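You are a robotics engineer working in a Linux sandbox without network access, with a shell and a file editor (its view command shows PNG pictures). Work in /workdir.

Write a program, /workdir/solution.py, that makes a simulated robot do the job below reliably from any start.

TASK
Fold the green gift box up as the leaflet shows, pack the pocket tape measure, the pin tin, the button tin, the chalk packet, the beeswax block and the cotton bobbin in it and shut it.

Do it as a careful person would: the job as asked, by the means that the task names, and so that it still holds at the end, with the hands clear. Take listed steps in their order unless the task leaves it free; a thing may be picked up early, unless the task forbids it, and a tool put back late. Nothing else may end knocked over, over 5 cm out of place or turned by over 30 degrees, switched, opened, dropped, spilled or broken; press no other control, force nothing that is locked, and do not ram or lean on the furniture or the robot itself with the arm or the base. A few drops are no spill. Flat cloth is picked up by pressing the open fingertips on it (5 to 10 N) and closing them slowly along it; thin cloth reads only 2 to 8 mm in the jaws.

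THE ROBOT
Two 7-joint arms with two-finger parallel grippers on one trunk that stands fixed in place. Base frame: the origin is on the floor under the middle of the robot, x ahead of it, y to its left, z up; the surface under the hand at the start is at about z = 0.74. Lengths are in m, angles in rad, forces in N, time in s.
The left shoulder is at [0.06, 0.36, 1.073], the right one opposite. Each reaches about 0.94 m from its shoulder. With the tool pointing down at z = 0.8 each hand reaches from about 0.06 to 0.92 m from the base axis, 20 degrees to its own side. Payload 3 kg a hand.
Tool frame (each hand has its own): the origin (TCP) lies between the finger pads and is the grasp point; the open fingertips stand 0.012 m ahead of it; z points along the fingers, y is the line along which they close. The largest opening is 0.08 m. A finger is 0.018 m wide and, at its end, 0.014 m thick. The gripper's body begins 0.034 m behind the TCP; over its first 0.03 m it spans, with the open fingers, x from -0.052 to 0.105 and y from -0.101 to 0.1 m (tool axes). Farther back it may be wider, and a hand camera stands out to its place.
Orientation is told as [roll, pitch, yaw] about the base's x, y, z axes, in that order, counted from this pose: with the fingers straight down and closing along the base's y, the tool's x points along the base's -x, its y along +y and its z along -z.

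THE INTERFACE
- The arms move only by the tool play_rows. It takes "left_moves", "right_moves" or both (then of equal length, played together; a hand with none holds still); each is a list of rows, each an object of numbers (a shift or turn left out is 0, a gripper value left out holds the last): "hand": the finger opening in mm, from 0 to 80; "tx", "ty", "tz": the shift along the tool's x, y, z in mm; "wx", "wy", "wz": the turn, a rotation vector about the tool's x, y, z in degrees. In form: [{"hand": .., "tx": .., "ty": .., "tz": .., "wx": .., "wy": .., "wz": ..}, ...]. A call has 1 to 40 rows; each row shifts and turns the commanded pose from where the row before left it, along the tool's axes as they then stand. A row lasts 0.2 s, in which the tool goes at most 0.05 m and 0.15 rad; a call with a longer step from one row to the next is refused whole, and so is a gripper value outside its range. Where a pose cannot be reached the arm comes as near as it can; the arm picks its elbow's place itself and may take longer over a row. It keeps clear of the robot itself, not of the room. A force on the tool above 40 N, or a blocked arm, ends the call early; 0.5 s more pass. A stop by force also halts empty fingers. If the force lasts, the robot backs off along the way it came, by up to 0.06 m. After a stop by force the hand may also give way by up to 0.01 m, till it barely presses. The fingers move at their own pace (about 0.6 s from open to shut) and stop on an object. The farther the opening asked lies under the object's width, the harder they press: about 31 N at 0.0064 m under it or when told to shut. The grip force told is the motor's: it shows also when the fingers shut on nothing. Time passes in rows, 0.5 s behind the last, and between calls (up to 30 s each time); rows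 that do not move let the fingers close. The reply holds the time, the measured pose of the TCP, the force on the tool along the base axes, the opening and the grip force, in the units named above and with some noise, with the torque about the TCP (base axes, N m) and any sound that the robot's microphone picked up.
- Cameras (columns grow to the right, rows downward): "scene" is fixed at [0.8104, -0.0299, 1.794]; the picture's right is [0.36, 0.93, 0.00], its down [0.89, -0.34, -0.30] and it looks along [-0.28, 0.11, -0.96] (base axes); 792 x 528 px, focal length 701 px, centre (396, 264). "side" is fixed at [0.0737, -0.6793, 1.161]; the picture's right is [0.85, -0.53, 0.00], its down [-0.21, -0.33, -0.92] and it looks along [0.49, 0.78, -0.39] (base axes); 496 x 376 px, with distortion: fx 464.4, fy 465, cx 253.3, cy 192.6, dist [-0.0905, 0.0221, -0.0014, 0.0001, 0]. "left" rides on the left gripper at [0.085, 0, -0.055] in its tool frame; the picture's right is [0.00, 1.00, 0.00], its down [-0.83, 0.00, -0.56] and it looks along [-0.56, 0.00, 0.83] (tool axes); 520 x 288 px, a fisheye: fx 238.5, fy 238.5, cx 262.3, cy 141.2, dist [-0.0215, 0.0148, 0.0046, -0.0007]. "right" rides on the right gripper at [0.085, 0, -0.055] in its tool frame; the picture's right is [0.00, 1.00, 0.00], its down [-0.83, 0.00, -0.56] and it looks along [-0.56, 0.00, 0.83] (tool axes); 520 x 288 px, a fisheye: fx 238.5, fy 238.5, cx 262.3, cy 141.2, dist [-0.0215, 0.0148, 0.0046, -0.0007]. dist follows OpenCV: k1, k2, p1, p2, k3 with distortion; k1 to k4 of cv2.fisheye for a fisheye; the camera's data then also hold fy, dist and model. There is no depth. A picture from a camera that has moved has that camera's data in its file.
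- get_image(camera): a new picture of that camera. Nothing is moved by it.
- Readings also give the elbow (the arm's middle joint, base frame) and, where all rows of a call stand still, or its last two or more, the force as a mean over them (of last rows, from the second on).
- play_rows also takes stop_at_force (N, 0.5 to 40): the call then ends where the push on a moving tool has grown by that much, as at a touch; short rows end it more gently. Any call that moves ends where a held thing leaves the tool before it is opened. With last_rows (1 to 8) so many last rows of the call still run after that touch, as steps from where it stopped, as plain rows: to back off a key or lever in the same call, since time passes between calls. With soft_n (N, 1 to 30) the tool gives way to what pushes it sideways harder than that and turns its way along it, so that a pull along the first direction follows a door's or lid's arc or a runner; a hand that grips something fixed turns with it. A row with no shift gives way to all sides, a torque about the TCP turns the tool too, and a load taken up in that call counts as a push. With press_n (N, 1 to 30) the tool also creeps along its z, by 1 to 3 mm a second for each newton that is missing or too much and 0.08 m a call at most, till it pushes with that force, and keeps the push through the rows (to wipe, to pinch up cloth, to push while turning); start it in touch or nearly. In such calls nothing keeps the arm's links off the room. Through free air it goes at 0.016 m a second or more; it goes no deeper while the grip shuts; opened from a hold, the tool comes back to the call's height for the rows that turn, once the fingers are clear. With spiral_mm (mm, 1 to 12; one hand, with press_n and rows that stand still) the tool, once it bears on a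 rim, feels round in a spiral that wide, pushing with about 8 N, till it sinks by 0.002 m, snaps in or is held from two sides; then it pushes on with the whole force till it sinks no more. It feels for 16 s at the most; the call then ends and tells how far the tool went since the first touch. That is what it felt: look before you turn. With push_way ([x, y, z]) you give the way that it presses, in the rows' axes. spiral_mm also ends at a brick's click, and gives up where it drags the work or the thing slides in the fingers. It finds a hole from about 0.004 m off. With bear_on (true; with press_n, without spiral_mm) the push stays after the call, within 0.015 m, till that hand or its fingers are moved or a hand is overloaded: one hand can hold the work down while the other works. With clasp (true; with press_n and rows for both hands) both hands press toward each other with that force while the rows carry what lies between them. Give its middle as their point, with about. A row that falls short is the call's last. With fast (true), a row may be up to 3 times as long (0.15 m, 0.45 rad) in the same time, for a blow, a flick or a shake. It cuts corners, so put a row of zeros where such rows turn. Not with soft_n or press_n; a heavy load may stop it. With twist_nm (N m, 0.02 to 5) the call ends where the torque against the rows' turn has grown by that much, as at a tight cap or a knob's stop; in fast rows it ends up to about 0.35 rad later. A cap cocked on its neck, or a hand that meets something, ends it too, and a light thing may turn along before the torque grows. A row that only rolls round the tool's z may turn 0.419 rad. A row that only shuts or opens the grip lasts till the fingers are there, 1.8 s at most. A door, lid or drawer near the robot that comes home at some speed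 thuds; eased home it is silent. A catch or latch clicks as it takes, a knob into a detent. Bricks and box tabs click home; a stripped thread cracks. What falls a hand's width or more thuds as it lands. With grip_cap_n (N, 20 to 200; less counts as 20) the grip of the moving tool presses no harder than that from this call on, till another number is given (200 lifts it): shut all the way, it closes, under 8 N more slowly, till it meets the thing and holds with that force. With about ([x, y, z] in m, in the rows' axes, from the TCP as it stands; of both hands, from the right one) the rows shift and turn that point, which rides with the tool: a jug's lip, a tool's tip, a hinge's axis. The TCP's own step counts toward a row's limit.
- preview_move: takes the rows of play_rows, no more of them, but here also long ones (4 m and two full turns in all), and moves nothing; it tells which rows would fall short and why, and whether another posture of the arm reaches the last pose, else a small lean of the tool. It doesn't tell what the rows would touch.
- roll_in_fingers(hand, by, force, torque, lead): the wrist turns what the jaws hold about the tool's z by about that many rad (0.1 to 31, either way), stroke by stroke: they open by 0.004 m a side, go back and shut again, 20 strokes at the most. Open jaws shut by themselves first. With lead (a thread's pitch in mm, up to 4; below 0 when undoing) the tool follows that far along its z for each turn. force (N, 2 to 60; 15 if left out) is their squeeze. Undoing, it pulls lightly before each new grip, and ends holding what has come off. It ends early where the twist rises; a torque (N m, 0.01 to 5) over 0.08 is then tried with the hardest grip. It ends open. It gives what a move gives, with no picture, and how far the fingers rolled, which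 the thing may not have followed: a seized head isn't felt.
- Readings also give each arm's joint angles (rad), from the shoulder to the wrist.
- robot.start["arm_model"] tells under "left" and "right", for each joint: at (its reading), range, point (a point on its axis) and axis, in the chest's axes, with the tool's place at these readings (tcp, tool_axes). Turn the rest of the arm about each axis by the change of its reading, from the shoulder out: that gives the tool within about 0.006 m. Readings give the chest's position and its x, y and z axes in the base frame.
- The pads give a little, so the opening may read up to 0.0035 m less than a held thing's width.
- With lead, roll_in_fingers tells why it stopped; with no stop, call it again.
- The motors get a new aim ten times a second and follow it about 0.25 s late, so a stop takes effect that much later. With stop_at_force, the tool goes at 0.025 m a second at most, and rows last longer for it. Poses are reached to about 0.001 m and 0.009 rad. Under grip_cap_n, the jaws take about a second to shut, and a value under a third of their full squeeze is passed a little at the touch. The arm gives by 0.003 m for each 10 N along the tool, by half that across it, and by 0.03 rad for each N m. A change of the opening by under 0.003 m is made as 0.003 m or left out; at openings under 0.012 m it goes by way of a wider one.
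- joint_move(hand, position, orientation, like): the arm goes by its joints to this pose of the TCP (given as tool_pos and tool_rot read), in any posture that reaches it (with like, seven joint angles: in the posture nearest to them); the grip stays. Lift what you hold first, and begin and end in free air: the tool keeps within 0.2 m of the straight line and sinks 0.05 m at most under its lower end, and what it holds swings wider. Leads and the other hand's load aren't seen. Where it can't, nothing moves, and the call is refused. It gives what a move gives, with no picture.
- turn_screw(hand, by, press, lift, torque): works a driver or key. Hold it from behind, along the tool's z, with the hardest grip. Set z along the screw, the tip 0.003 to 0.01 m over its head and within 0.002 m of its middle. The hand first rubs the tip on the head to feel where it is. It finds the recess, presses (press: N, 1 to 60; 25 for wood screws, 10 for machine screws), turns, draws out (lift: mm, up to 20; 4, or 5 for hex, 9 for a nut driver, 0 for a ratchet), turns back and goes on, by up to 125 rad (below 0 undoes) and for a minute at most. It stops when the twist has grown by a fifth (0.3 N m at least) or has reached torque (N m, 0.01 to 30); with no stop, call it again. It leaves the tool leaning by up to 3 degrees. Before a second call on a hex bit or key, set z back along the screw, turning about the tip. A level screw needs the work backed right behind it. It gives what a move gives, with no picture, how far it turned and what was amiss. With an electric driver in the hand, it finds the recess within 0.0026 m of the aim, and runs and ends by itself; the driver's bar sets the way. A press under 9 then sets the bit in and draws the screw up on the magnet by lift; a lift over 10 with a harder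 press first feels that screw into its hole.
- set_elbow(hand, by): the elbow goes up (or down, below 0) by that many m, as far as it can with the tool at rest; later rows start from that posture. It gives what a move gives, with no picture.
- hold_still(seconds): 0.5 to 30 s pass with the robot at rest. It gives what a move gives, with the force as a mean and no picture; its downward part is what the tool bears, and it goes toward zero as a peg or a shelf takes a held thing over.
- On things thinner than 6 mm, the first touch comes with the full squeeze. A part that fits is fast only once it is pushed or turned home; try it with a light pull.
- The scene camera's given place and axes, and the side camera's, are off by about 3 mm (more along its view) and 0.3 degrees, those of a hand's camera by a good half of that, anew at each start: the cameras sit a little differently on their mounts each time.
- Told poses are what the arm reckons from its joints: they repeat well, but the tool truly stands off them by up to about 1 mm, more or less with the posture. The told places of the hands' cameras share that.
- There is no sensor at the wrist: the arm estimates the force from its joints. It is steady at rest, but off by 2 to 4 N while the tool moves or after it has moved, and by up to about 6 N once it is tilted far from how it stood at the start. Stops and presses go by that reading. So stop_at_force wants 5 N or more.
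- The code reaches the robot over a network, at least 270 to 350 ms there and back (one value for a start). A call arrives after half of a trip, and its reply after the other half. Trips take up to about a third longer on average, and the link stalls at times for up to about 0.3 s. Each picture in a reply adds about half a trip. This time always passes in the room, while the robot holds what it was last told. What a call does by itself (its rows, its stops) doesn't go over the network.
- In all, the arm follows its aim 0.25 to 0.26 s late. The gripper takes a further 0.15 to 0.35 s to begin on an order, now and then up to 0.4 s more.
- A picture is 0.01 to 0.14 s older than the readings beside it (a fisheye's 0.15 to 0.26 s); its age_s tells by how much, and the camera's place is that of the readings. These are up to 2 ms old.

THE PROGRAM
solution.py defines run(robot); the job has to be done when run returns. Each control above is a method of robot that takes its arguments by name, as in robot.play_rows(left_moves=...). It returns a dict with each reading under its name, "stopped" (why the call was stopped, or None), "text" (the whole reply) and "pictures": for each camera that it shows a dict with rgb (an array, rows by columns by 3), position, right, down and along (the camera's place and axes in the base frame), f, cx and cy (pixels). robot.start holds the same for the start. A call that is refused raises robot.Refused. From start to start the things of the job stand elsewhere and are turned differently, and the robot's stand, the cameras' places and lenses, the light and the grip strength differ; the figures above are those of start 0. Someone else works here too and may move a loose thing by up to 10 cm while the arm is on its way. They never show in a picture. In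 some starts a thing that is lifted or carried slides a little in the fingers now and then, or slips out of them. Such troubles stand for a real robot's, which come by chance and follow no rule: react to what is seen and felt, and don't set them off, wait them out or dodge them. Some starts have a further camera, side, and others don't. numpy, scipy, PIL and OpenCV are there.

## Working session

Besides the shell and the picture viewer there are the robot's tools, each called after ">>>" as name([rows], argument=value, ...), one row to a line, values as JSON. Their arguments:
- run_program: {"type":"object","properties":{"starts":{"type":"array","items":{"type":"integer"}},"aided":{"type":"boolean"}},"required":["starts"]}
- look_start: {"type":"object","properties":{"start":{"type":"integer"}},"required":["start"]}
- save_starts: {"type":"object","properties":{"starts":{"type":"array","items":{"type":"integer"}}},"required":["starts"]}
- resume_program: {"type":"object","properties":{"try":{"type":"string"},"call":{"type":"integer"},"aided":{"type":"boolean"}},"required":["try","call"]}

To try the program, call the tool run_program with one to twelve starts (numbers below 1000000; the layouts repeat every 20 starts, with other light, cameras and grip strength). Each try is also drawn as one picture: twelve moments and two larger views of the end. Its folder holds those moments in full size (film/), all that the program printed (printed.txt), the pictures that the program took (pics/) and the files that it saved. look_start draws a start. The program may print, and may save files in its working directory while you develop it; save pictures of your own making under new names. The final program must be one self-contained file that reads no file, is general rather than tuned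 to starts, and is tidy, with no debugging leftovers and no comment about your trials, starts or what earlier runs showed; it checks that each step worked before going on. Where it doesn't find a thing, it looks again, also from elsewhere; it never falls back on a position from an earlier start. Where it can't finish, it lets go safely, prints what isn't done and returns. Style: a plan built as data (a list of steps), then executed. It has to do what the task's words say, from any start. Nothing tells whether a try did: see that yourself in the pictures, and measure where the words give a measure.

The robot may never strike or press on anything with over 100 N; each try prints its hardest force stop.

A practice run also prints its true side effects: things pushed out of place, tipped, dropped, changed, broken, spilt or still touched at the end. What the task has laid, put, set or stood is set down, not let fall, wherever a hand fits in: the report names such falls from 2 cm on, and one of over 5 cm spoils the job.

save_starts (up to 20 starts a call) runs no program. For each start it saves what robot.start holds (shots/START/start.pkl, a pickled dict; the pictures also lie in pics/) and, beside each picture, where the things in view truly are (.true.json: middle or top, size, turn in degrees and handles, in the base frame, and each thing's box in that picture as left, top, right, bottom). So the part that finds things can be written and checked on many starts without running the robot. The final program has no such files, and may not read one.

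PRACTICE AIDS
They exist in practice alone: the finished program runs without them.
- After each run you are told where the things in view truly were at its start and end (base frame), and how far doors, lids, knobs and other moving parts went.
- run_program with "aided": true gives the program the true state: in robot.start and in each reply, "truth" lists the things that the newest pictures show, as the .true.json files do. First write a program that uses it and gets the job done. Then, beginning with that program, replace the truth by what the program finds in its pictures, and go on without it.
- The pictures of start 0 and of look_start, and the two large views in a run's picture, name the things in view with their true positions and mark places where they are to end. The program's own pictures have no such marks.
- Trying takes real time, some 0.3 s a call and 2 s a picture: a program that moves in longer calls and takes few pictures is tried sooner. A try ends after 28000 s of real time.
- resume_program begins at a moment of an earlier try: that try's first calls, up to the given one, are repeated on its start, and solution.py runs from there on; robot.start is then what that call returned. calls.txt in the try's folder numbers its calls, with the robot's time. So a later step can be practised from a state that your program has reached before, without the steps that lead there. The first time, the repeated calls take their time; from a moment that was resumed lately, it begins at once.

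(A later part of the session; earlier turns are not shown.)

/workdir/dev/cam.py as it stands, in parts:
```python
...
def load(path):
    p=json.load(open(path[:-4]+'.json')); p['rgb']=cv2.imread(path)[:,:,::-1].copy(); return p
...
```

```bash
cd /workdir; ls; ls dev runs; cat dev/lib0.py; cat dev/e7.py
```

```text
dev
pics
runs
shots
solution.py
start0
tmp
dev:
cam.py
e1.py
e2.py
e3.py
e4.py
e5.py
e6.py
e7.py
e7b.py
e8.py
lib0.py

runs:
002_start2
003_start2
004_start2
005_start2
006_start2
007_start2
008_start2
009_start2
010_start2
011_start2
012_start2
013_start2
014_start2
import numpy as np, cv2, pickle
from scipy.spatial.transform import Rotation as Rot
R0=np.diag([-1.,1.,-1.])
def rpy2R(r): return Rot.from_euler('xyz',r).as_matrix()@R0
def R2rpy(R): return Rot.from_matrix(R@R0).as_euler('xyz')
def ori(roll=0,pitch=0,yaw=0): return rpy2R(np.radians([roll,pitch,yaw]))
class Bot:
    def __init__(s,robot):
        s.r=robot; s.last=robot.start; s.cmd={}
        for h in('left','right'): s.sync(h)
    def meas(s,h): return np.array(s.last[h+'_tool_pos']),rpy2R(s.last[h+'_tool_rot'])
    def sync(s,h): s.cmd[h]=s.meas(h)
    def row(s,a,b):
        t=a[1].T@(b[0]-a[0])*1000; w=np.degrees(Rot.from_matrix(a[1].T@b[1]).as_rotvec())
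        return dict(zip(('tx','ty','tz','wx','wy','wz'),map(float,[*t,*w])))
    def line(s,a,b,v=0.04,w=0.13,n=None):
        rv=Rot.from_matrix(a[1].T@b[1]).as_rotvec()
        n=n or max(1,int(np.ceil(max(np.linalg.norm(b[0]-a[0])/v,np.linalg.norm(rv)/w))))
        return [(a[0]+(b[0]-a[0])*k/n,a[1]@Rot.from_rotvec(rv*k/n).as_matrix()) for k in range(1,n+1)]
    def play(s,paths,grip={},**kw):
        n=max(len(p) for p in paths.values())
        for i in range(0,n,40):
            args={}
            for h,p in paths.items():
                p=(list(p)+[p[-1]]*(n-len(p)))[i:i+40]; rows=[]
                for q in p:
                    r=s.row(s.cmd[h],q); s.cmd[h]=q[:2]
                    if len(q)>2: r['hand']=float(q[2])
                    rows.append(r)
                if h in grip and i==0: rows[0]['hand']=grip[h]
                args[h+'_moves']=rows
            s.last=s.r.play_rows(**args,**kw)
            if s.last['stopped']:
                for h in paths: s.sync(h)
                break
        return s.last
    def go(s,h,p,R=None,grip=None,v=0.04,w=0.13,**kw):
        R=s.cmd[h][1] if R is None else R
        return s.play({h:s.line(s.cmd[h],(np.array(p,float),R),v,w)},{} if grip is None else {h:grip},**kw)
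    def pic(s,c):
        r=s.r.get_image(camera=c); s.picr=r; return r['pictures'][c]
def Rz(a): return Rot.from_euler('z',a,degrees=True).as_matrix()
class Box:
    def __init__(s,c,yaw): s.c=np.array([c[0],c[1],0.74]); s.R=Rz(yaw)
    def P(s,x,y,z): return s.c+s.R@np.array([x,y,z])/1000
    def O(s,*a): return s.R@ori(*a)
    def inv(s,p): return s.R.T@(np.array(p)-s.c)*1000
    def tip(s,x,y,z,R,off=(0,0,12)):
        R=s.R@R
        return (s.P(x,y,z)-R@np.array(off)/1000,R)
SH={'left side':'LS','right side':'RS','left front ear':'LFE','right front ear':'RFE','left back ear':'LBE','right back ear':'RBE','front wall':'FW','wall top':'WT','inner wall':'IW','back wall':'BW','lid':'LID','left lid wing':'LW','right lid wing':'RW','lid flap':'FL'}
def tr(r):
    o=[]
    for t in r.get('truth') or []:
        n=t['name']
        if n=='green gift box': o.insert(0,f"box{np.round(np.array(t['centre'])*1000).astype(int).tolist()}y{t['yaw']:.0f}t{t['tilt']}")
        elif 'now' in t and abs(t['now'])>0.5: o.append(f"{SH[n[15:]]}={t['now']:.0f}")
    return ' '.join(o)
def show(b,B,tag,hs=('left','right')):
    r=b.last
    print(tag,*[f"{h[0].upper()}{np.round(B.inv(r[h+'_tool_pos']),1).tolist()}F{np.round(B.R.T@r[h+'_force']).astype(int).tolist()}w{r[h+'_grip_width']*1000:.0f}".replace(' ','') for h in hs],tr(r),(r['stopped'] or '')[:70],*[l for l in r['text'].split('\n') if 'sound' in l or 'click' in l or 'short' in l])
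def T(r,n):
    for t in r['truth']:
        if t['name']==('green gift box '+n).strip(): return t
def ang(r,n):
    t=T(r,n); return t['now'] if t else np.nan
def Ry(a): return Rot.from_euler('y',a,degrees=True).as_matrix()
def Rx(a): return Rot.from_euler('x',a,degrees=True).as_matrix()
def run(robot):
    b=Bot(robot); h='left'
    RL=ori(0,0,-90)   # tool y -> +X
    def pose(d,z,w,roll):
        return B.tip(-91.5+d,0,z,Ry(roll)@RL,(0,w/2+14,12))
    def log():
        r=b.last; f=B.R.T@r[h+'_force']
        return f"{ang(r,'left side'):.1f}(w{r[h+'_grip_width']*1000:.1f} g{r[h+'_grasp_force']:.0f} N{f[2]:.0f})"
    def E(a):
        a=np.radians(a); return np.array([-50*np.cos(a)-1.5*np.sin(a),1.5+50*np.sin(a)-1.5*np.cos(a)])
    b.pic('scene'); b.last={**b.last,'truth':b.picr['truth']}
    t=T(b.last,''); B=Box(t['centre'],t['yaw'])
    w=58; d=15+3
    b.go(h,*pose(d,40,w,0),grip=w); b.go(h,*pose(d,6,w,-1))
    b.go(h,*pose(d,-8,w,-1),v=0.001); o=[log()]
    for w in range(52,35,-3):
        b.play({h:[b.cmd[h]]*2},{h:w}); o.append(log())
        if b.last[h+'_grasp_force']>11: break
    w=b.last[h+'_grip_width']*1000; d-=(58-w)/2
    for ro in (3,8,13,17,20):
        b.go(h,*pose(d,-8,w,ro),w=0.03); o+=[f'r{ro}:',log()]
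    b.go(h,*pose(d,4,w,ro),v=0.003); o+=['up',log()]
    b.play({h:[b.cmd[h]]*2},{h:80})
    b.go(h,b.cmd[h][0]+[0,0,0.03]); o+=['rest',log()]
    print(*o); show(b,B,'rest',[h])
    t=T(b.last,''); B=Box(t['centre'],t['yaw']); a0=ang(b.last,'left side')
    d=41; w=80; o=[]
    b.go(h,*pose(d,30,w,-1)); b.go(h,*pose(d,6,w,-1))
    b.go(h,*pose(d,-8,w,-1),v=0.001); o=[log()]
    for c in range(74,50,-3):
        b.play({h:[b.cmd[h]]*2},{h:c}); o.append(log())
        if b.last[h+'_grasp_force']>8: break
    w=b.last[h+'_grip_width']*1000; dd=d-(80-w)/2; d=w+14+E(a0)[0]
    I=np.array([d,1.2]); h0=E(a0)[1]-1.2
    A=np.arange(a0,125,0.25); V=np.array([E(a)-I for a in A]); D=np.hypot(*V.T)
    RO=np.minimum(35,np.degrees(np.arctan2(V[:,1],-V[:,0])-np.arcsin(h0/D)))
    W=-V[:,0]*np.cos(np.radians(RO))+V[:,1]*np.sin(np.radians(RO))-14
    print(*o,'d',d); o=[]
    while True:
        w-=3; c-=3
        if b.last[h+'_grasp_force']<3: pass
        k=np.argmin(abs(W-w))
        b.go(h,*pose(dd,-8,w,RO[k]),w=0.04,grip=c); o+=[f'a{A[k]:.0f} r{RO[k]:.0f} w{w:.0f}:',log(),'\n']
        if A[k]>106 or b.last['stopped']: break
    print(*o); show(b,B,'end',[h])
    b.pic('side')
    b.go(h,*pose(dd,4,w,RO[k]),v=0.003)
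    b.play({h:[b.cmd[h]]*2},{h:80})
    b.go(h,b.cmd[h][0]+[0,0,0.06]); show(b,B,'rest',[h])
    b.last=robot.hold_still(seconds=10); show(b,B,'rest',[h])
```

```bash
cd /workdir; cat dev/cam.py; cat dev/e7b.py; cat dev/e8.py; ls runs/013_start2 runs/013_start2/*/ | head -50; cat runs/013_start2/printed.txt | tail -30
```

```text
import cv2,numpy as np,json
def load(path):
    p=json.load(open(path[:-4]+'.json')); p['rgb']=cv2.imread(path)[:,:,::-1].copy(); return p
def project(p,X):
    X=np.asarray(X,float); d=X-np.asarray(p['position'])
    x,y,z=d@np.asarray(p['right']),d@np.asarray(p['down']),d@np.asarray(p['along'])
    fy=p.get('fy',p['f'])
    if p.get('model')=='fisheye':
        r=np.hypot(x,y)+1e-12; t=np.arctan2(r,z); k=p['dist']; t2=t*t
        td=t*(1+t2*(k[0]+t2*(k[1]+t2*(k[2]+t2*k[3]))))
        td=np.where(t>1.5,9,td)
        u,v=x/r*td,y/r*td
    else:
        u,v=x/z,y/z
        if 'dist' in p:
            k1,k2,p1,p2,k3=p['dist']; r2=u*u+v*v; s=1+r2*(k1+r2*(k2+r2*k3))
            u,v=u*s+2*p1*u*v+p2*(r2+2*u*u),v*s+p1*(r2+2*v*v)+2*p2*u*v
    return np.stack([p['f']*u+p['cx'],fy*v+p['cy']],-1)
def ortho(p,c,yaw,xr,yr,res,z):
    # picture's right = +X box, up = +Y box
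    xs=np.arange(xr[0],xr[1],res); ys=np.arange(yr[1],yr[0],-res)
    X,Y=np.meshgrid(xs,ys); ca,sa=np.cos(yaw),np.sin(yaw)
    W=np.stack([c[0]+ca*X-sa*Y,c[1]+sa*X+ca*Y,np.full_like(X,z)],-1)
    uv=project(p,W).astype(np.float32)
    return cv2.remap(p['rgb'],uv[...,0],uv[...,1],cv2.INTER_CUBIC)
def run(robot):
    b=Bot(robot); h='left'
    RL=ori(0,0,-90)   # tool y -> +X
    def pose(d,z,w,roll):
        return B.tip(-91.5+d,0,z,Ry(roll)@RL,(0,w/2+14,12))
    def log():
        r=b.last; f=B.R.T@r[h+'_force']
        return f"{ang(r,'left side'):.1f}(w{r[h+'_grip_width']*1000:.1f} g{r[h+'_grasp_force']:.0f} N{f[2]:.0f})"
    def E(a):
        a=np.radians(a); return np.array([-50*np.cos(a)-1.5*np.sin(a),1.5+50*np.sin(a)-1.5*np.cos(a)])
    t=T(b.last,''); B=Box(t['centre'],t['yaw']); a0=ang(b.last,'left side')
    d=41; w=80; o=[]
    b.go(h,*pose(d,30,w,-1)); b.go(h,*pose(d,6,w,-1))
    b.go(h,*pose(d,-6,w,-1),v=0.001); o=[log()]
    for c in range(74,50,-3):
        b.play({h:[b.cmd[h]]*2},{h:c}); o.append(log())
        if b.last[h+'_grasp_force']>8: break
    w=b.last[h+'_grip_width']*1000; dd=d-(80-w)/2; d=w+14+E(a0)[0]
    I=np.array([d,1.2]); h0=E(a0)[1]-1.2
    A=np.arange(a0,125,0.25); V=np.array([E(a)-I for a in A]); D=np.hypot(*V.T)
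    RO=np.minimum(35,np.degrees(np.arctan2(V[:,1],-V[:,0])-np.arcsin(h0/D)))
    W=-V[:,0]*np.cos(np.radians(RO))+V[:,1]*np.sin(np.radians(RO))-14
    print(*o,'d',d); o=[]
    ro=-1
    while True:
        w-=3; c-=3
        if b.last[h+'_grasp_force']<3: pass
        k=np.argmin(abs(W-w))
        n=int((RO[k]-ro)/3)+1
        for i in range(1,n+1):
            b.go(h,*pose(dd,-6,w+3-3*i/n,ro+(RO[k]-ro)*i/n),w=0.02,grip=c if i==n//2+1 else None); o+=[log()]
            if b.last['stopped']: print(b.last['text']); break
        ro=RO[k]; o+=[f'<-a{A[k]:.0f} r{RO[k]:.0f} w{w:.0f}','\n']
        if A[k]>106 or b.last['stopped']: break
    print(*o); show(b,B,'end',[h])
    b.pic('side')
    b.go(h,*pose(dd,4,w,RO[k]),v=0.003)
    b.play({h:[b.cmd[h]]*2},{h:80})
    b.go(h,b.cmd[h][0]+[0,0,0.06]); show(b,B,'rest',[h])
    b.last=robot.hold_still(seconds=10); show(b,B,'rest',[h])
def run(robot):
    b=Bot(robot); h='left'
    def pose(d,z,w,roll):
        return B.tip(-91.5+d,0,z,Ry(roll)@RL,(0,w/2+14,12))
    def log():
        r=b.last; f=B.R.T@r[h+'_force']; p,R=b.meas(h)
        c=B.inv(p+R@np.array([0,r[h+'_grip_width']*500+14,12])/1000)
        ro=np.degrees(np.arcsin(-(B.R.T@R)[2,1]))
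        return f"[r{ro:.1f} z{c[2]:.1f} N{f[2]:.0f} x{f[0]:.0f}{' STOP' if r['stopped'] else ''}]"
    RL=ori(0,0,-90)
    for d,z,w in ((41+70,-6,74),(41+70,-3,74),(41+70,-6,30),(41,-6,80)):
        b.sync(h)
        t=T(b.last,''); B=Box(t['centre'],t['yaw'])
        b.go(h,*pose(d,20,w,-1),grip=w); b.go(h,*pose(d,5,w,-1))
        b.go(h,*pose(d,z,w,-1),v=0.001); o=[(d,z,w),log()]
        for ro in (1,2,3,4,5,6,8,11,15,20):
            b.go(h,*pose(d,z,w,ro),w=0.02); o.append(log())
            if b.last['stopped']: break
        print(*o)
        b.go(h,b.cmd[h][0]+[0,0,0.02])
runs/013_start2:
calls.txt
film
film.png
pics
printed.txt
solution.py

runs/013_start2/film/:
00_0s.png
01_8s.png
02_16s.png
03_16s.png
04_22s.png
05_28s.png
06_34s.png
07_39s.png
08_44s.png
09_44s.png
10_56s.png
11_56s.png

runs/013_start2/pics/:
029_side.json
029_side.png
7.0(w79.6 g0 N21) 6.8(w74.5 g3 N20) 6.8(w73.6 g8 N19) d 37.78988840282617
time: 40.0
left_tool_pos: [0.4786, 0.1042, 0.7562]
left_tool_rot: [-0.017, -0.003, -1.552]
left_force: [1.2, -0.5, 0.7]
left_wrist_torque: [0.22, 0.14, 0.13]
left_grip_width: 0.0733
left_grasp_force: 0.1
left_joint angles: [0.243, 0.515, 0.244, 2.363, -0.365, 0.307, -0.745]
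left_elbow: [0.2742, 0.2872, 1.308]
right_tool_pos: [0.576, -0.3878, 0.9999]
right_tool_rot: [0.0, 0.0, 0.0]
right_force: [-1.0, 0.8, 0.3]
right_wrist_torque: [-0.04, -0.23, 0.0]
right_grip_width: 0.08
right_grasp_force: 0.1
right_joint angles: [-0.037, -0.003, -0.017, 2.271, 0.0, 0.876, -0.054]
right_elbow: [0.1411, -0.3639, 1.3892]
left joints allow a turn about the tool's z of: [3.491, -3.84]
chest position: [-0.0, 0.0001, 1.0729]
chest axes: [[1.0, 0.0, 0.0001], [0.0, 1.0, 0.0], [-0.0001, 0.0, 1.0]]
stops so far: 1, the hardest at 40 N
stopped in row 3 (left hand): the force on the tool passed its limit at 40 N (the readings are from after the stop); the commanded pose is now the measured one
9.9(w73.5 g7 N18) 9.1(w73.3 g0 N1) <-a33 r15 w71 

end L[-101.4,-1.0,16.2]F[1,-1,1]w73 box[586, 107, 741]y1t0 LS=9 stopped in row 3 (left hand): the force on the tool passed its limit a
rest L[-98.6,-0.1,87.3]F[0,-1,0]w80 box[588, 107, 742]y1t0 LS=9 
rest L[-98.5,0.0,87.6]F[0,-1,0]w80 box[588, 107, 742]y1t0 LS=9 
```

View /workdir/shots/2/pics/000_scene.png

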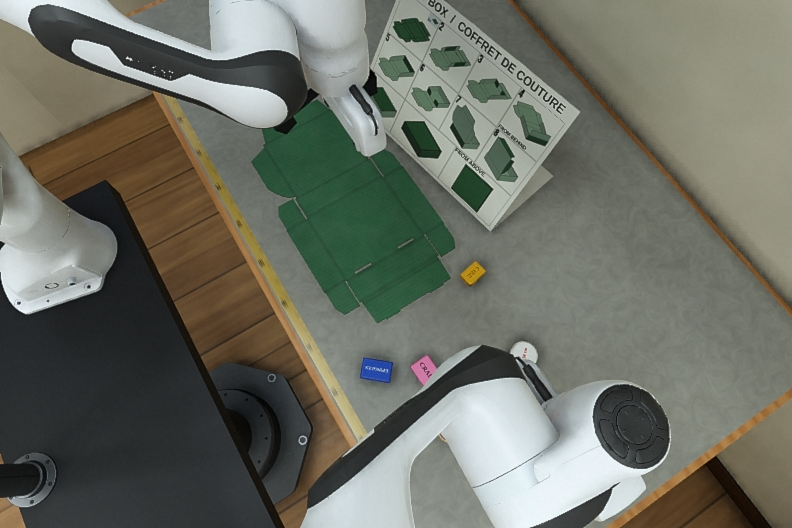

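```bash
cd /workdir; ls tmp pics; python -c "
import json
t=json.load(open('shots/2/pics/000_scene.true.json'))
for x in (t if isinstance(t,list) else t.get('things',t)): print(x)
" | cut -c1-420
```

```text
pics:

tmp:
a.jpg
a.png
m0.jpg
m1.jpg
m2.jpg
m3.jpg
maps.py
mont.py
{'name': 'green gift box', 'centre': [0.576, 0.108, 0.741], 'size': [0.183, 0.163, 0.003], 'yaw': 1.0, 'tilt': 0, 'foot_top_z': [0.74, 0.743], 'box': [307, 176, 425, 281]}
{'name': 'pocket tape measure', 'centre': [0.693, -0.276, 0.749], 'size': [0.05, 0.05, 0.018], 'yaw': 45.0, 'tilt': 0, 'foot_top_z': [0.74, 0.758], 'box': [510, 340, 538, 363]}
{'name': 'green gift box inside', 'top': [0.576, 0.11, 0.743], 'size': [0.156, 0.126], 'yaw': 1.0}
{'name': 'pin tin', 'centre': [0.445, -0.156, 0.748], 'size': [0.056, 0.038, 0.017], 'yaw': 139.0, 'tilt': 0, 'foot_top_z': [0.74, 0.757], 'box': [360, 358, 393, 383]}
{'name': 'button tin', 'centre': [0.591, -0.237, 0.749], 'size': [0.045, 0.045, 0.018], 'yaw': -126.0, 'tilt': 0, 'foot_top_z': [0.74, 0.758]}
{'name': 'chalk packet', 'centre': [0.522, -0.208, 0.748], 'size': [0.052, 0.04, 0.016], 'yaw': -87.0, 'tilt': 0, 'foot_top_z': [0.74, 0.756], 'box': [410, 354, 438, 386]}
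{'name': 'beeswax block', 'centre': [0.703, -0.094, 0.749], 'size': [0.044, 0.03, 0.018], 'yaw': -169.0, 'tilt': 0, 'foot_top_z': [0.74, 0.758], 'box': [460, 261, 486, 287]}
{'name': 'cotton bobbin', 'centre': [0.497, -0.316, 0.749], 'size': [0.036, 0.036, 0.019], 'yaw': -149.0, 'tilt': 0, 'foot_top_z': [0.74, 0.759], 'box': [438, 433, 447, 442]}
{'name': 'green gift box back wall', 'centre': [0.575, 0.215, 0.741], 'moves': 'turns', 'axis': [1.0, 0.01, 0.0], 'pivot': [0.576, 0.19, 0.741], 'now': -0.0, 'shut_open': [90.0, 0.0], 'box': [295, 159, 382, 217]}
{'name': 'green gift box right side', 'centre': [0.693, 0.109, 0.741], 'moves': 'turns', 'axis': [0.01, -1.0, 0.0], 'pivot': [0.668, 0.109, 0.741], 'now': 0.0, 'shut_open': [90.0, 0.0], 'box': [383, 166, 444, 234]}
{'name': 'green gift box right back ear', 'centre': [0.692, 0.216, 0.741], 'handles': [[0.687, 0.237, 0.741]], 'moves': 'turns', 'axis': [1.0, 0.01, 0.0], 'pivot': [0.693, 0.188, 0.741], 'now': 0.0, 'shut_open': [90.0, 0.0], 'box': [370, 149, 402, 176]}
{'name': 'green gift box left side', 'centre': [0.46, 0.107, 0.741], 'moves': 'turns', 'axis': [-0.01, 1.0, 0.0], 'pivot': [0.485, 0.107, 0.741], 'now': 0.0, 'shut_open': [90.0, 0.0], 'box': [286, 219, 346, 293]}
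{'name': 'green gift box left back ear', 'centre': [0.459, 0.213, 0.741], 'handles': [[0.469, 0.235, 0.741]], 'moves': 'turns', 'axis': [1.0, 0.01, 0.0], 'pivot': [0.458, 0.185, 0.741], 'now': 0.0, 'shut_open': [90.0, 0.0], 'box': [278, 199, 306, 230]}
{'name': 'leaflet', 'centre': [0.844, 0.187, 0.873], 'size': [0.42, 0.193, 0.265], 'yaw': -79.0, 'tilt': 0, 'foot_top_z': [0.74, 1.005], 'box': [370, 0, 581, 231]}
{'name': 'green gift box front wall', 'centre': [0.578, 0.001, 0.741], 'moves': 'turns', 'axis': [-1.0, -0.01, 0.0], 'pivot': [0.577, 0.027, 0.741], 'now': -0.0, 'shut_open': [90.0, 0.0], 'box': [347, 236, 439, 302]}
{'name': 'green gift box lid', 'centre': [0.574, 0.316, 0.741], 'moves': 'turns', 'axis': [1.0, 0.01, 0.0], 'pivot': [0.575, 0.24, 0.741], 'now': 0.0, 'shut_open': [90.0, 0.0], 'box': [263, 110, 368, 198]}
```

```bash
cd /workdir; for i in 2 3 4 5; do echo "--- e$i"; cat dev/e$i.py; done; python - <<'E'
import pickle,numpy as np
s=pickle.load(open('shots/2/start.pkl','rb'))
np.set_printoptions(precision=4,suppress=True)
print(s['arm_model'])
print(s['text'][:1500])
E
```

```text
--- e2
def run(robot):
    b=Bot(robot)
    h='left'
    p0=np.array([0.50,0.55,0.80])
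    b.go(h,[0.5,0.55,0.95],ori(),grip=0)
    b.go(h,p0)
    for ro,pi,g in [(0,0,0),(0,10,0),(0,-10,0),(0,20,0),(0,-20,0),(0,30,0),(0,-30,0),(0,45,0),(0,60,0),(0,70,0),(10,0,0),(-10,0,0),(20,0,0),(-20,0,0),(30,0,0),(0,0,80),(10,0,80),(20,0,80)]:
        R=ori(ro,pi,0)
        b.go(h,p0+[0,0,0.0],R,grip=g)
        f0=robot.hold_still(seconds=0.5)[h+'_force']
        r=b.go(h,p0-[0,0,0.06],R,v=0.002,stop_at_force=6)
        st=r['stopped']; a=r[h+'_tool_pos']; fa=r[h+'_force']
        r=robot.hold_still(seconds=0.6); b.last=r
        print((ro,pi,g),'stop',st,a,fa,'| rest',r[h+'_tool_pos'],np.round(np.array(r[h+'_force'])-f0,1),r[h+'_wrist_torque'],np.round(np.degrees(r[h+'_tool_rot']),1))
        b.sync(h)
        r=b.go(h,p0,R); print('     back',np.round((np.array(r[h+'_tool_pos'])-p0)*1000,1)); b.sync(h)
    b.go(h,[0.5,0.1,1.0],ori(0,0,0),grip=0)
    b.go('right',[0.5,-0.3,1.0],ori(0,0,0))
    b.go('right',[0.5,-0.12,0.96],ori(0,-56,90))
    b.pic('right'); b.pic('side')
    b.go(h,[0.5,0.1,1.0],ori(0,0,90),grip=0)
    b.pic('right'); b.pic('side')
--- e3
def run(robot):
    b=Bot(robot)
    RL=ori(0,-2,0)
    B=Box([0.576,0.108],1.0)
    b.go('left',*B.tip(-160,20,150,RL),grip=0)
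    b.go('left',*B.tip(-160,20,10,RL))
    b.go('left',*B.tip(-160,20,-3,RL),v=0.002,stop_at_force=5); show(b,B,'table')
    z0=B.inv(b.last['left_tool_pos'])[2]-12
    b.go('right',[0.6,-0.2,0.95],ori(0,0,90),grip=0)
    RH=ori(20,0,0)@Rz(-170)
    b.go('right',*B.tip(55,-10,100,RH))
    b.go('right',*B.tip(55,-10,10,RH))
    b.go('right',*B.tip(55,-10,4,RH),v=0.002)
    b.play({'right':[b.cmd['right']]*8},press_n=25,bear_on=True); show(b,B,'pressed')
    b.go('left',*B.tip(-153,20,z0,RL));  show(b,B,'near')
    for x in range(-150,-138):
        b.go('left',*B.tip(x,20,z0,RL));  show(b,B,f'x{x}')
        if b.last['left_force'][0]<-11: break
    r=-91.5-9-x
    for a in (1,2,3,4,6,10,15,20,30):
        t=np.radians(a)
        b.go('left',*B.tip(-91.5-r*np.cos(t)-9,20,z0+r*np.sin(t)*(1 if a<11 else 0.7),RL),v=0.002);  show(b,B,f'a{a}',['left'])
    for x in (-130,-120,-110,-100):
        b.go('left',*B.tip(x,20,20,RL),v=0.004);  show(b,B,f'x{x}',['left'])
    b.pic('side')
    b.go('left',*B.tip(-160,20,20,RL),v=0.01);  show(b,B,f'released',['left'])
    b.last=robot.hold_still(seconds=5); show(b,B,'5s')
--- e4
def ang(r,n):
    for t in r['truth']:
        if t['name']=='green gift box '+n: return t
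def run(robot):
    b=Bot(robot)
    B=Box([0.576,0.108],1.0)
    RL=ori()
    b.go('left',*B.tip(-160,20,150,RL),grip=0)
    b.go('left',*B.tip(-160,20,4,RL))
    b.go('left',*B.tip(-160,20,-3,RL),v=0.001,stop_at_force=5)
    z0=B.inv(b.last['left_tool_pos'])[2]-12; print('z0',z0)
    b.go('right',[0.6,-0.2,0.95],ori(0,0,90),grip=0)
    RH=ori(20,0,0)@Rz(-170)
    b.go('right',*B.tip(65,-10,100,RH))
    b.go('right',*B.tip(65,-10,10,RH))
    b.go('right',*B.tip(65,-10,4,RH),v=0.002)
    b.play({'right':[b.cmd['right']]*8},press_n=22,bear_on=True); show(b,B,'pressed')
    for (F,tilt,yaw,step,inw) in [(5,0,0,1,0.1),(8,0,0,3,0.3),(8,3,0,1,0.1),(8,0,45,1,0.1),(8,-10,0,1,0.1),(15,0,0,1,0.1)]:
        RL=ori(0,tilt,0)@Rz(yaw)
        b.sync('left')
        t=ang(b.last,'left side'); e=B.inv(t['pivot'])[0]-50
        half=9 if yaw==0 else 16.3
        zz=z0+abs(np.sin(np.radians(tilt)))*9
        b.go('left',*B.tip(e-half-6,20,8,RL))
        b.go('left',*B.tip(e-half-2,20,zz,RL),v=0.003)
        f0=np.array(b.last['left_force'])
        for x in np.arange(e-half+1,e-half+12,1.0):
            b.go('left',*B.tip(x,20,zz,RL))
            if b.last['left_force'][0]-f0[0]<-F: break
        o=[]
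        for k in range(3):
            hs=np.arange(k*4+step,k*4+4.01,step) if step<3 else [k*4+4]
            b.play({'left':[B.tip(x+inw*h+h*h/100,20,zz+h,RL) for h in hs]})
            r=b.last; p=B.inv(r['left_tool_pos']); f=np.array(r['left_force'])-f0
            o.append(f"x{p[0]+half-e:.1f} z{p[2]-12:.1f} F{f[0]:.0f},{f[2]:.1f} a{ang(r,'left side')['now']:.1f}")
        print((F,tilt,yaw,step,inw),f'e{e:.1f} x{x+half-e:.0f}',' | '.join(o))
        if ang(r,'left side')['now']>10: break
    x=x+inw*12+1.44
    for xx in (e+5,e+15,e+25,e+35,e+42):
        b.go('left',*B.tip(xx,20,14,RL),v=0.004);  show(b,B,f'x{xx:.0f}',['left'])
    b.pic('side')
    b.go('left',*B.tip(-160,20,14,RL),v=0.01);  show(b,B,f'released',['left'])
    b.last=robot.hold_still(seconds=5); show(b,B,'5s')
--- e5
def run(robot):
    b=Bot(robot); h='left'
    B=Box([0.576,0.108],1.0)
    RL=ori()
    b.go(h,*B.tip(-150,400,150,RL),grip=0)
    b.go(h,*B.tip(-150,400,4,RL))
    b.go(h,*B.tip(-150,400,-3,RL),v=0.001); show(b,B,'table',[h])
    b.go(h,*B.tip(-150,380,-3,RL),v=0.002); show(b,B,'drag',[h])
    b.go(h,*B.tip(-150,380,40,RL))
    b.go(h,*B.tip(0,50,8,RL))
    b.go(h,*B.tip(0,50,-3,RL),v=0.001); show(b,B,'card',[h])
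    b.go(h,*B.tip(0,60,-3,RL),v=0.002); show(b,B,'drag',[h])
    b.go(h,*B.tip(0,50,-3,RL),v=0.002); show(b,B,'drag',[h])
    b.go(h,*B.tip(0,50,60,RL),grip=66)
    t=T(b.last,''); B=Box(t['centre'],t['yaw'])
    RL=ori(0,0,-90)   # tool y -> +X
    def pose(xi,z,w,roll):
        R=Ry(roll)@RL
        return B.tip(xi,0,z,R,(0,w/2+14,12))
    b.go(h,*pose(-66,30,66,0)); b.go(h,*pose(-66,6,66,-1))
    b.go(h,*pose(-66,-4,66,-1),v=0.001); show(b,B,'press',[h])
    for w in (63,60,57):
        b.play({h:[b.cmd[h]]*2},{h:w}); show(b,B,f'w{w} g{b.last[h+"_grasp_force"]}',[h])
    xi=-66-4.5
    for ro in (3,6,10,15,20,25,30,35):
        if ro in(10,20,30): 
            w-=3; xi-=1.5
        b.go(h,*pose(xi,-4,w,ro),w=0.03,grip=w); show(b,B,f'ro{ro} g{b.last[h+"_grasp_force"]} {b.last[h+"_wrist_torque"]}',[h])
    b.pic('side')
    b.play({h:[b.cmd[h]]*2},{h:80}); show(b,B,'open',[h])
    b.go(h,*B.tip(-100,0,80,RL))
    b.last=robot.hold_still(seconds=5); show(b,B,'5s',[h])
{'left': {'at': [0.25255, 0.06702, 0.12723, 2.03767, -0.00995, 1.03777, 0.38432], 'range': [[-2.86234, 2.86234], [-1.72788, 1.72788], [-2.86234, 2.86234], [0.10472, 3.03687], [-2.86234, 2.86234], [-0.57596, 3.12414], [-3.64774, 2.07694]], 'point': [[0.06, 0.36, 0.0], [0.06, 0.36, 0.0], [0.0805, 0.3547, 0.3153], [0.1569, 0.3242, 0.3098], [0.5026, 0.1851, 0.1857], [0.5026, 0.1851, 0.1857], [0.5841, 0.1521, 0.0786]], 'axis': [[0.0, 0.0, -1.0], [0.2499, 0.9683, 0.0], [-0.0648, 0.0167, -0.9978], [0.3706, 0.9288, -0.0085], [-0.7982, 0.3232, 0.5083], [0.3753, 0.9269, 0.0001], [0.0002, -0.0002, 1.0]], 'slides': [False, False, False, False, False, False, False], 'tcp': [0.5841, 0.1521, -0.0214], 'tool_axes': [[-1.0, 0.0004, 0.0002], [0.0004, 1.0, 0.0002], [-0.0002, 0.0002, -1.0]]}, 'right': {'at': [-0.03648, -0.00454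, -0.01728, 2.2705, -0.00017, 0.87528, -0.05393], 'range': [[-2.86234, 2.86234], [-1.72788, 1.72788], [-2.86234, 2.86234], [0.10472, 3.03687], [-2.86234, 2.86234], [-0.57596, 3.12414], [-3.64774, 2.07694]], 'point': [[0.06, -0.36, 0.0], [0.06, -0.36, 0.0], [0.0586, -0.3599, 0.316], [0.141, -0.3644, 0.3164], [0.4882, -0.3831, 0.1337], [0.4882, -0.3831, 0.1337], [0.5761, -0.3878, 0.0267]], 'axis': [[0.0, 0.0, 1.0], [0.0364, 0.9993, 0.0], [-0.0044, 0.0002, 1.0], [0.0537, 0.9986, 0.0001], [0.7667, -0.0412, -0.6406], [0.0536, 0.9986, -0.0001], [0.0002, -0.0001, -1.0]], 'slides': [False, False, False, False, False, False, False], 'tcp': [0.5761, -0.3878, -0.0733], 'tool_axes': [[-1.0, -0.0004, -0.0002], [-0.0004, 1.0, -0.0001], [0.0002, -0.0001, -1.0]]}}
time: 0.0
left_tool_pos: [0.5841, 0.1523, 1.0516]
left_tool_rot: [0.0, 0.0, 0.0]
left_force: [0.0, 0.0, 0.0]
left_wrist_torque: [0.0, 0.0, 0.0]
left_grip_width: 0.08
left_grasp_force: 0.1
left_joint angles: [0.253, 0.066, 0.127, 2.037, -0.01, 1.038, 0.384]
left_elbow: [0.157, 0.3238, 1.3829]
right_tool_pos: [0.5761, -0.3878, 0.9998]
right_tool_rot: [0.0, 0.0, 0.0]
right_force: [0.0, 0.0, 0.0]
right_wrist_torque: [0.0, 0.0, 0.0]
right_grip_width: 0.08
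right_grasp_force: 0.1
right_joint angles: [-0.037, -0.005, -0.017, 2.271, 0.0, 0.876, -0.054]
right_elbow: [0.1411, -0.3639, 1.3892]
chest position: [0.0001, 0.0001, 1.0729]
chest axes: [[1.0, 0.0, 0.0], [0.0, 1.0, 0.0], [0.0, 0.0, 1.0]]
```

```bash
cd /workdir; cat tmp/maps.py; python - <<'E'
import json,numpy as np,glob
for s in range(20):
    th={}
    for f in glob.glob(f'shots/{s}/pics/*.true.json'):
        t=json.load(open(f))
        for x in (t if isinstance(t,list) else t.get('things',t)): th[x['name']]=x
    b=th['green gift box']; l=th.get('leaflet')
    a=np.radians(l['yaw']); u=np.array([np.cos(a),np.sin(a)]); n=np.array([-u[1],u[0]])
    c=np.array(l['centre'][:2])-n*l['size'][1]/2
    its=[np.round(np.array(v['centre'][:2])*1000).astype(int).tolist() for k,v in th.items() if 'box' not in k and k!='leaflet']
    print(s,b['centre'][:2],b['yaw'],'foot',np.round((c-u*.21)*1000).astype(int),np.round((c+u*.21)*1000).astype(int),sorted(its,key=lambda p:-p[1])[:4])
E
```

```text
import sys; sys.path.insert(0,'dev')
from cam import *
out=[]
for s in range(20):
    p=load(f'shots/{s}/pics/000_scene.png')
    im=ortho(p,[0,0],-np.pi/2,(-0.75,0.5),(0.15,1.1),0.0032,0.74).copy()
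    f=lambda x,y:(int((0.75-y)/0.0032),int((1.1-x)/0.0032))
    for x in (0.3,0.5,0.7,0.9): cv2.line(im,f(x,0.75),f(x,-0.5),(255,255,0),1)
    for y in (-0.2,0,0.2,0.4): cv2.line(im,f(0.15,y),f(1.1,y),(255,255,0) if y else (255,0,0),1)
    cv2.putText(im,str(s),(5,25),0,0.8,(255,0,0),2); out.append(im)
cv2.imwrite('tmp/a.jpg',np.vstack([np.hstack(out[i:i+5]) for i in range(0,20,5)])[:,:,::-1])Traceback (most recent call last):
  File "<stdin>", line 8, in <module>
TypeError: 'NoneType' object is not subscriptable
```

```bash
cd /workdir; python - <<'E'
import json,numpy as np,glob
for s in range(20):
    th={}
    for f in glob.glob(f'shots/{s}/pics/*.true.json'):
        t=json.load(open(f))
        for x in (t if isinstance(t,list) else t.get('things',t)): th[x['name']]=x
    b=th['green gift box']; l=th.get('leaflet')
    its=[np.round(np.array(v['centre'][:2])*1000).astype(int).tolist() for k,v in th.items() if 'box' not in k and k!='leaflet']
    ft=''
    if l:
        a=np.radians(l['yaw']); u=np.array([np.cos(a),np.sin(a)]); n=np.array([-u[1],u[0]])
        c=np.array(l['centre'][:2])-n*l['size'][1]/2
        ft=(np.round((c-u*.21)*1000).astype(int).tolist(),np.round((c+u*.21)*1000).astype(int).tolist())
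    print(s,b['centre'][:2],b['yaw'],'foot',ft,sorted(its,key=lambda p:-p[1])[:3])
E
python tmp/maps.py
```

```text
0 [0.57, 0.203] -6.0 foot  [[384, 5], [477, -17], [595, -56]]
1 [0.545, 0.175] 32.0 foot  [[366, 9], [443, -95], [590, -114]]
2 [0.576, 0.108] 1.0 foot ([709, 375], [789, -38]) [[703, -94], [445, -156], [522, -208]]
3 [0.625, 0.158] 13.0 foot ([790, 450], [841, 33]) [[491, -87], [834, -129], [720, -155]]
4 [0.505, 0.113] -20.0 foot  [[535, -140], [377, -201], [603, -255]]
5 [0.588, 0.19] -24.0 foot  [[726, 11], [804, -89], [598, -141]]
6 [0.466, 0.037] 12.0 foot ([624, 379], [704, -34]) [[304, -157], [502, -253], [600, -256]]
7 [0.569, 0.038] 1.0 foot  [[772, -104], [756, -197], [643, -215]]
8 [0.39, 0.113] 7.0 foot  [[568, -111], [475, -134], [318, -180]]
9 [0.563, 0.165] 25.0 foot  [[457, -47], [691, -119], [612, -179]]
10 [0.541, 0.23] -50.0 foot  [[648, 33], [603, -43], [407, -94]]
11 [0.501, 0.095] 2.0 foot  [[666, -98], [452, -161], [530, -190]]
12 [0.486, 0.119] 23.0 foot ([750, 231], [859, -175]) [[700, -93], [543, -194], [332, -248]]
13 [0.602, 0.271] 30.0 foot  [[719, 41], [561, -7], [819, -48]]
14 [0.477, 0.194] 17.0 foot  [[490, -76], [372, -80], [579, -101]]
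15 [0.637, 0.104] 8.0 foot ([787, 329], [831, -89]) [[651, -173], [505, -202], [714, -271]]
16 [0.509, 0.208] 19.0 foot ([650, 477], [701, 60]) [[350, -23], [524, -93], [349, -130]]
17 [0.465, 0.271] -9.0 foot  [[721, 155], [597, 62], [683, 24]]
18 [0.569, 0.183] 12.0 foot  [[439, -10], [589, -87], [516, -93]]
19 [0.464, 0.167] 8.0 foot  [[624, -60], [433, -128], [726, -172]]
```

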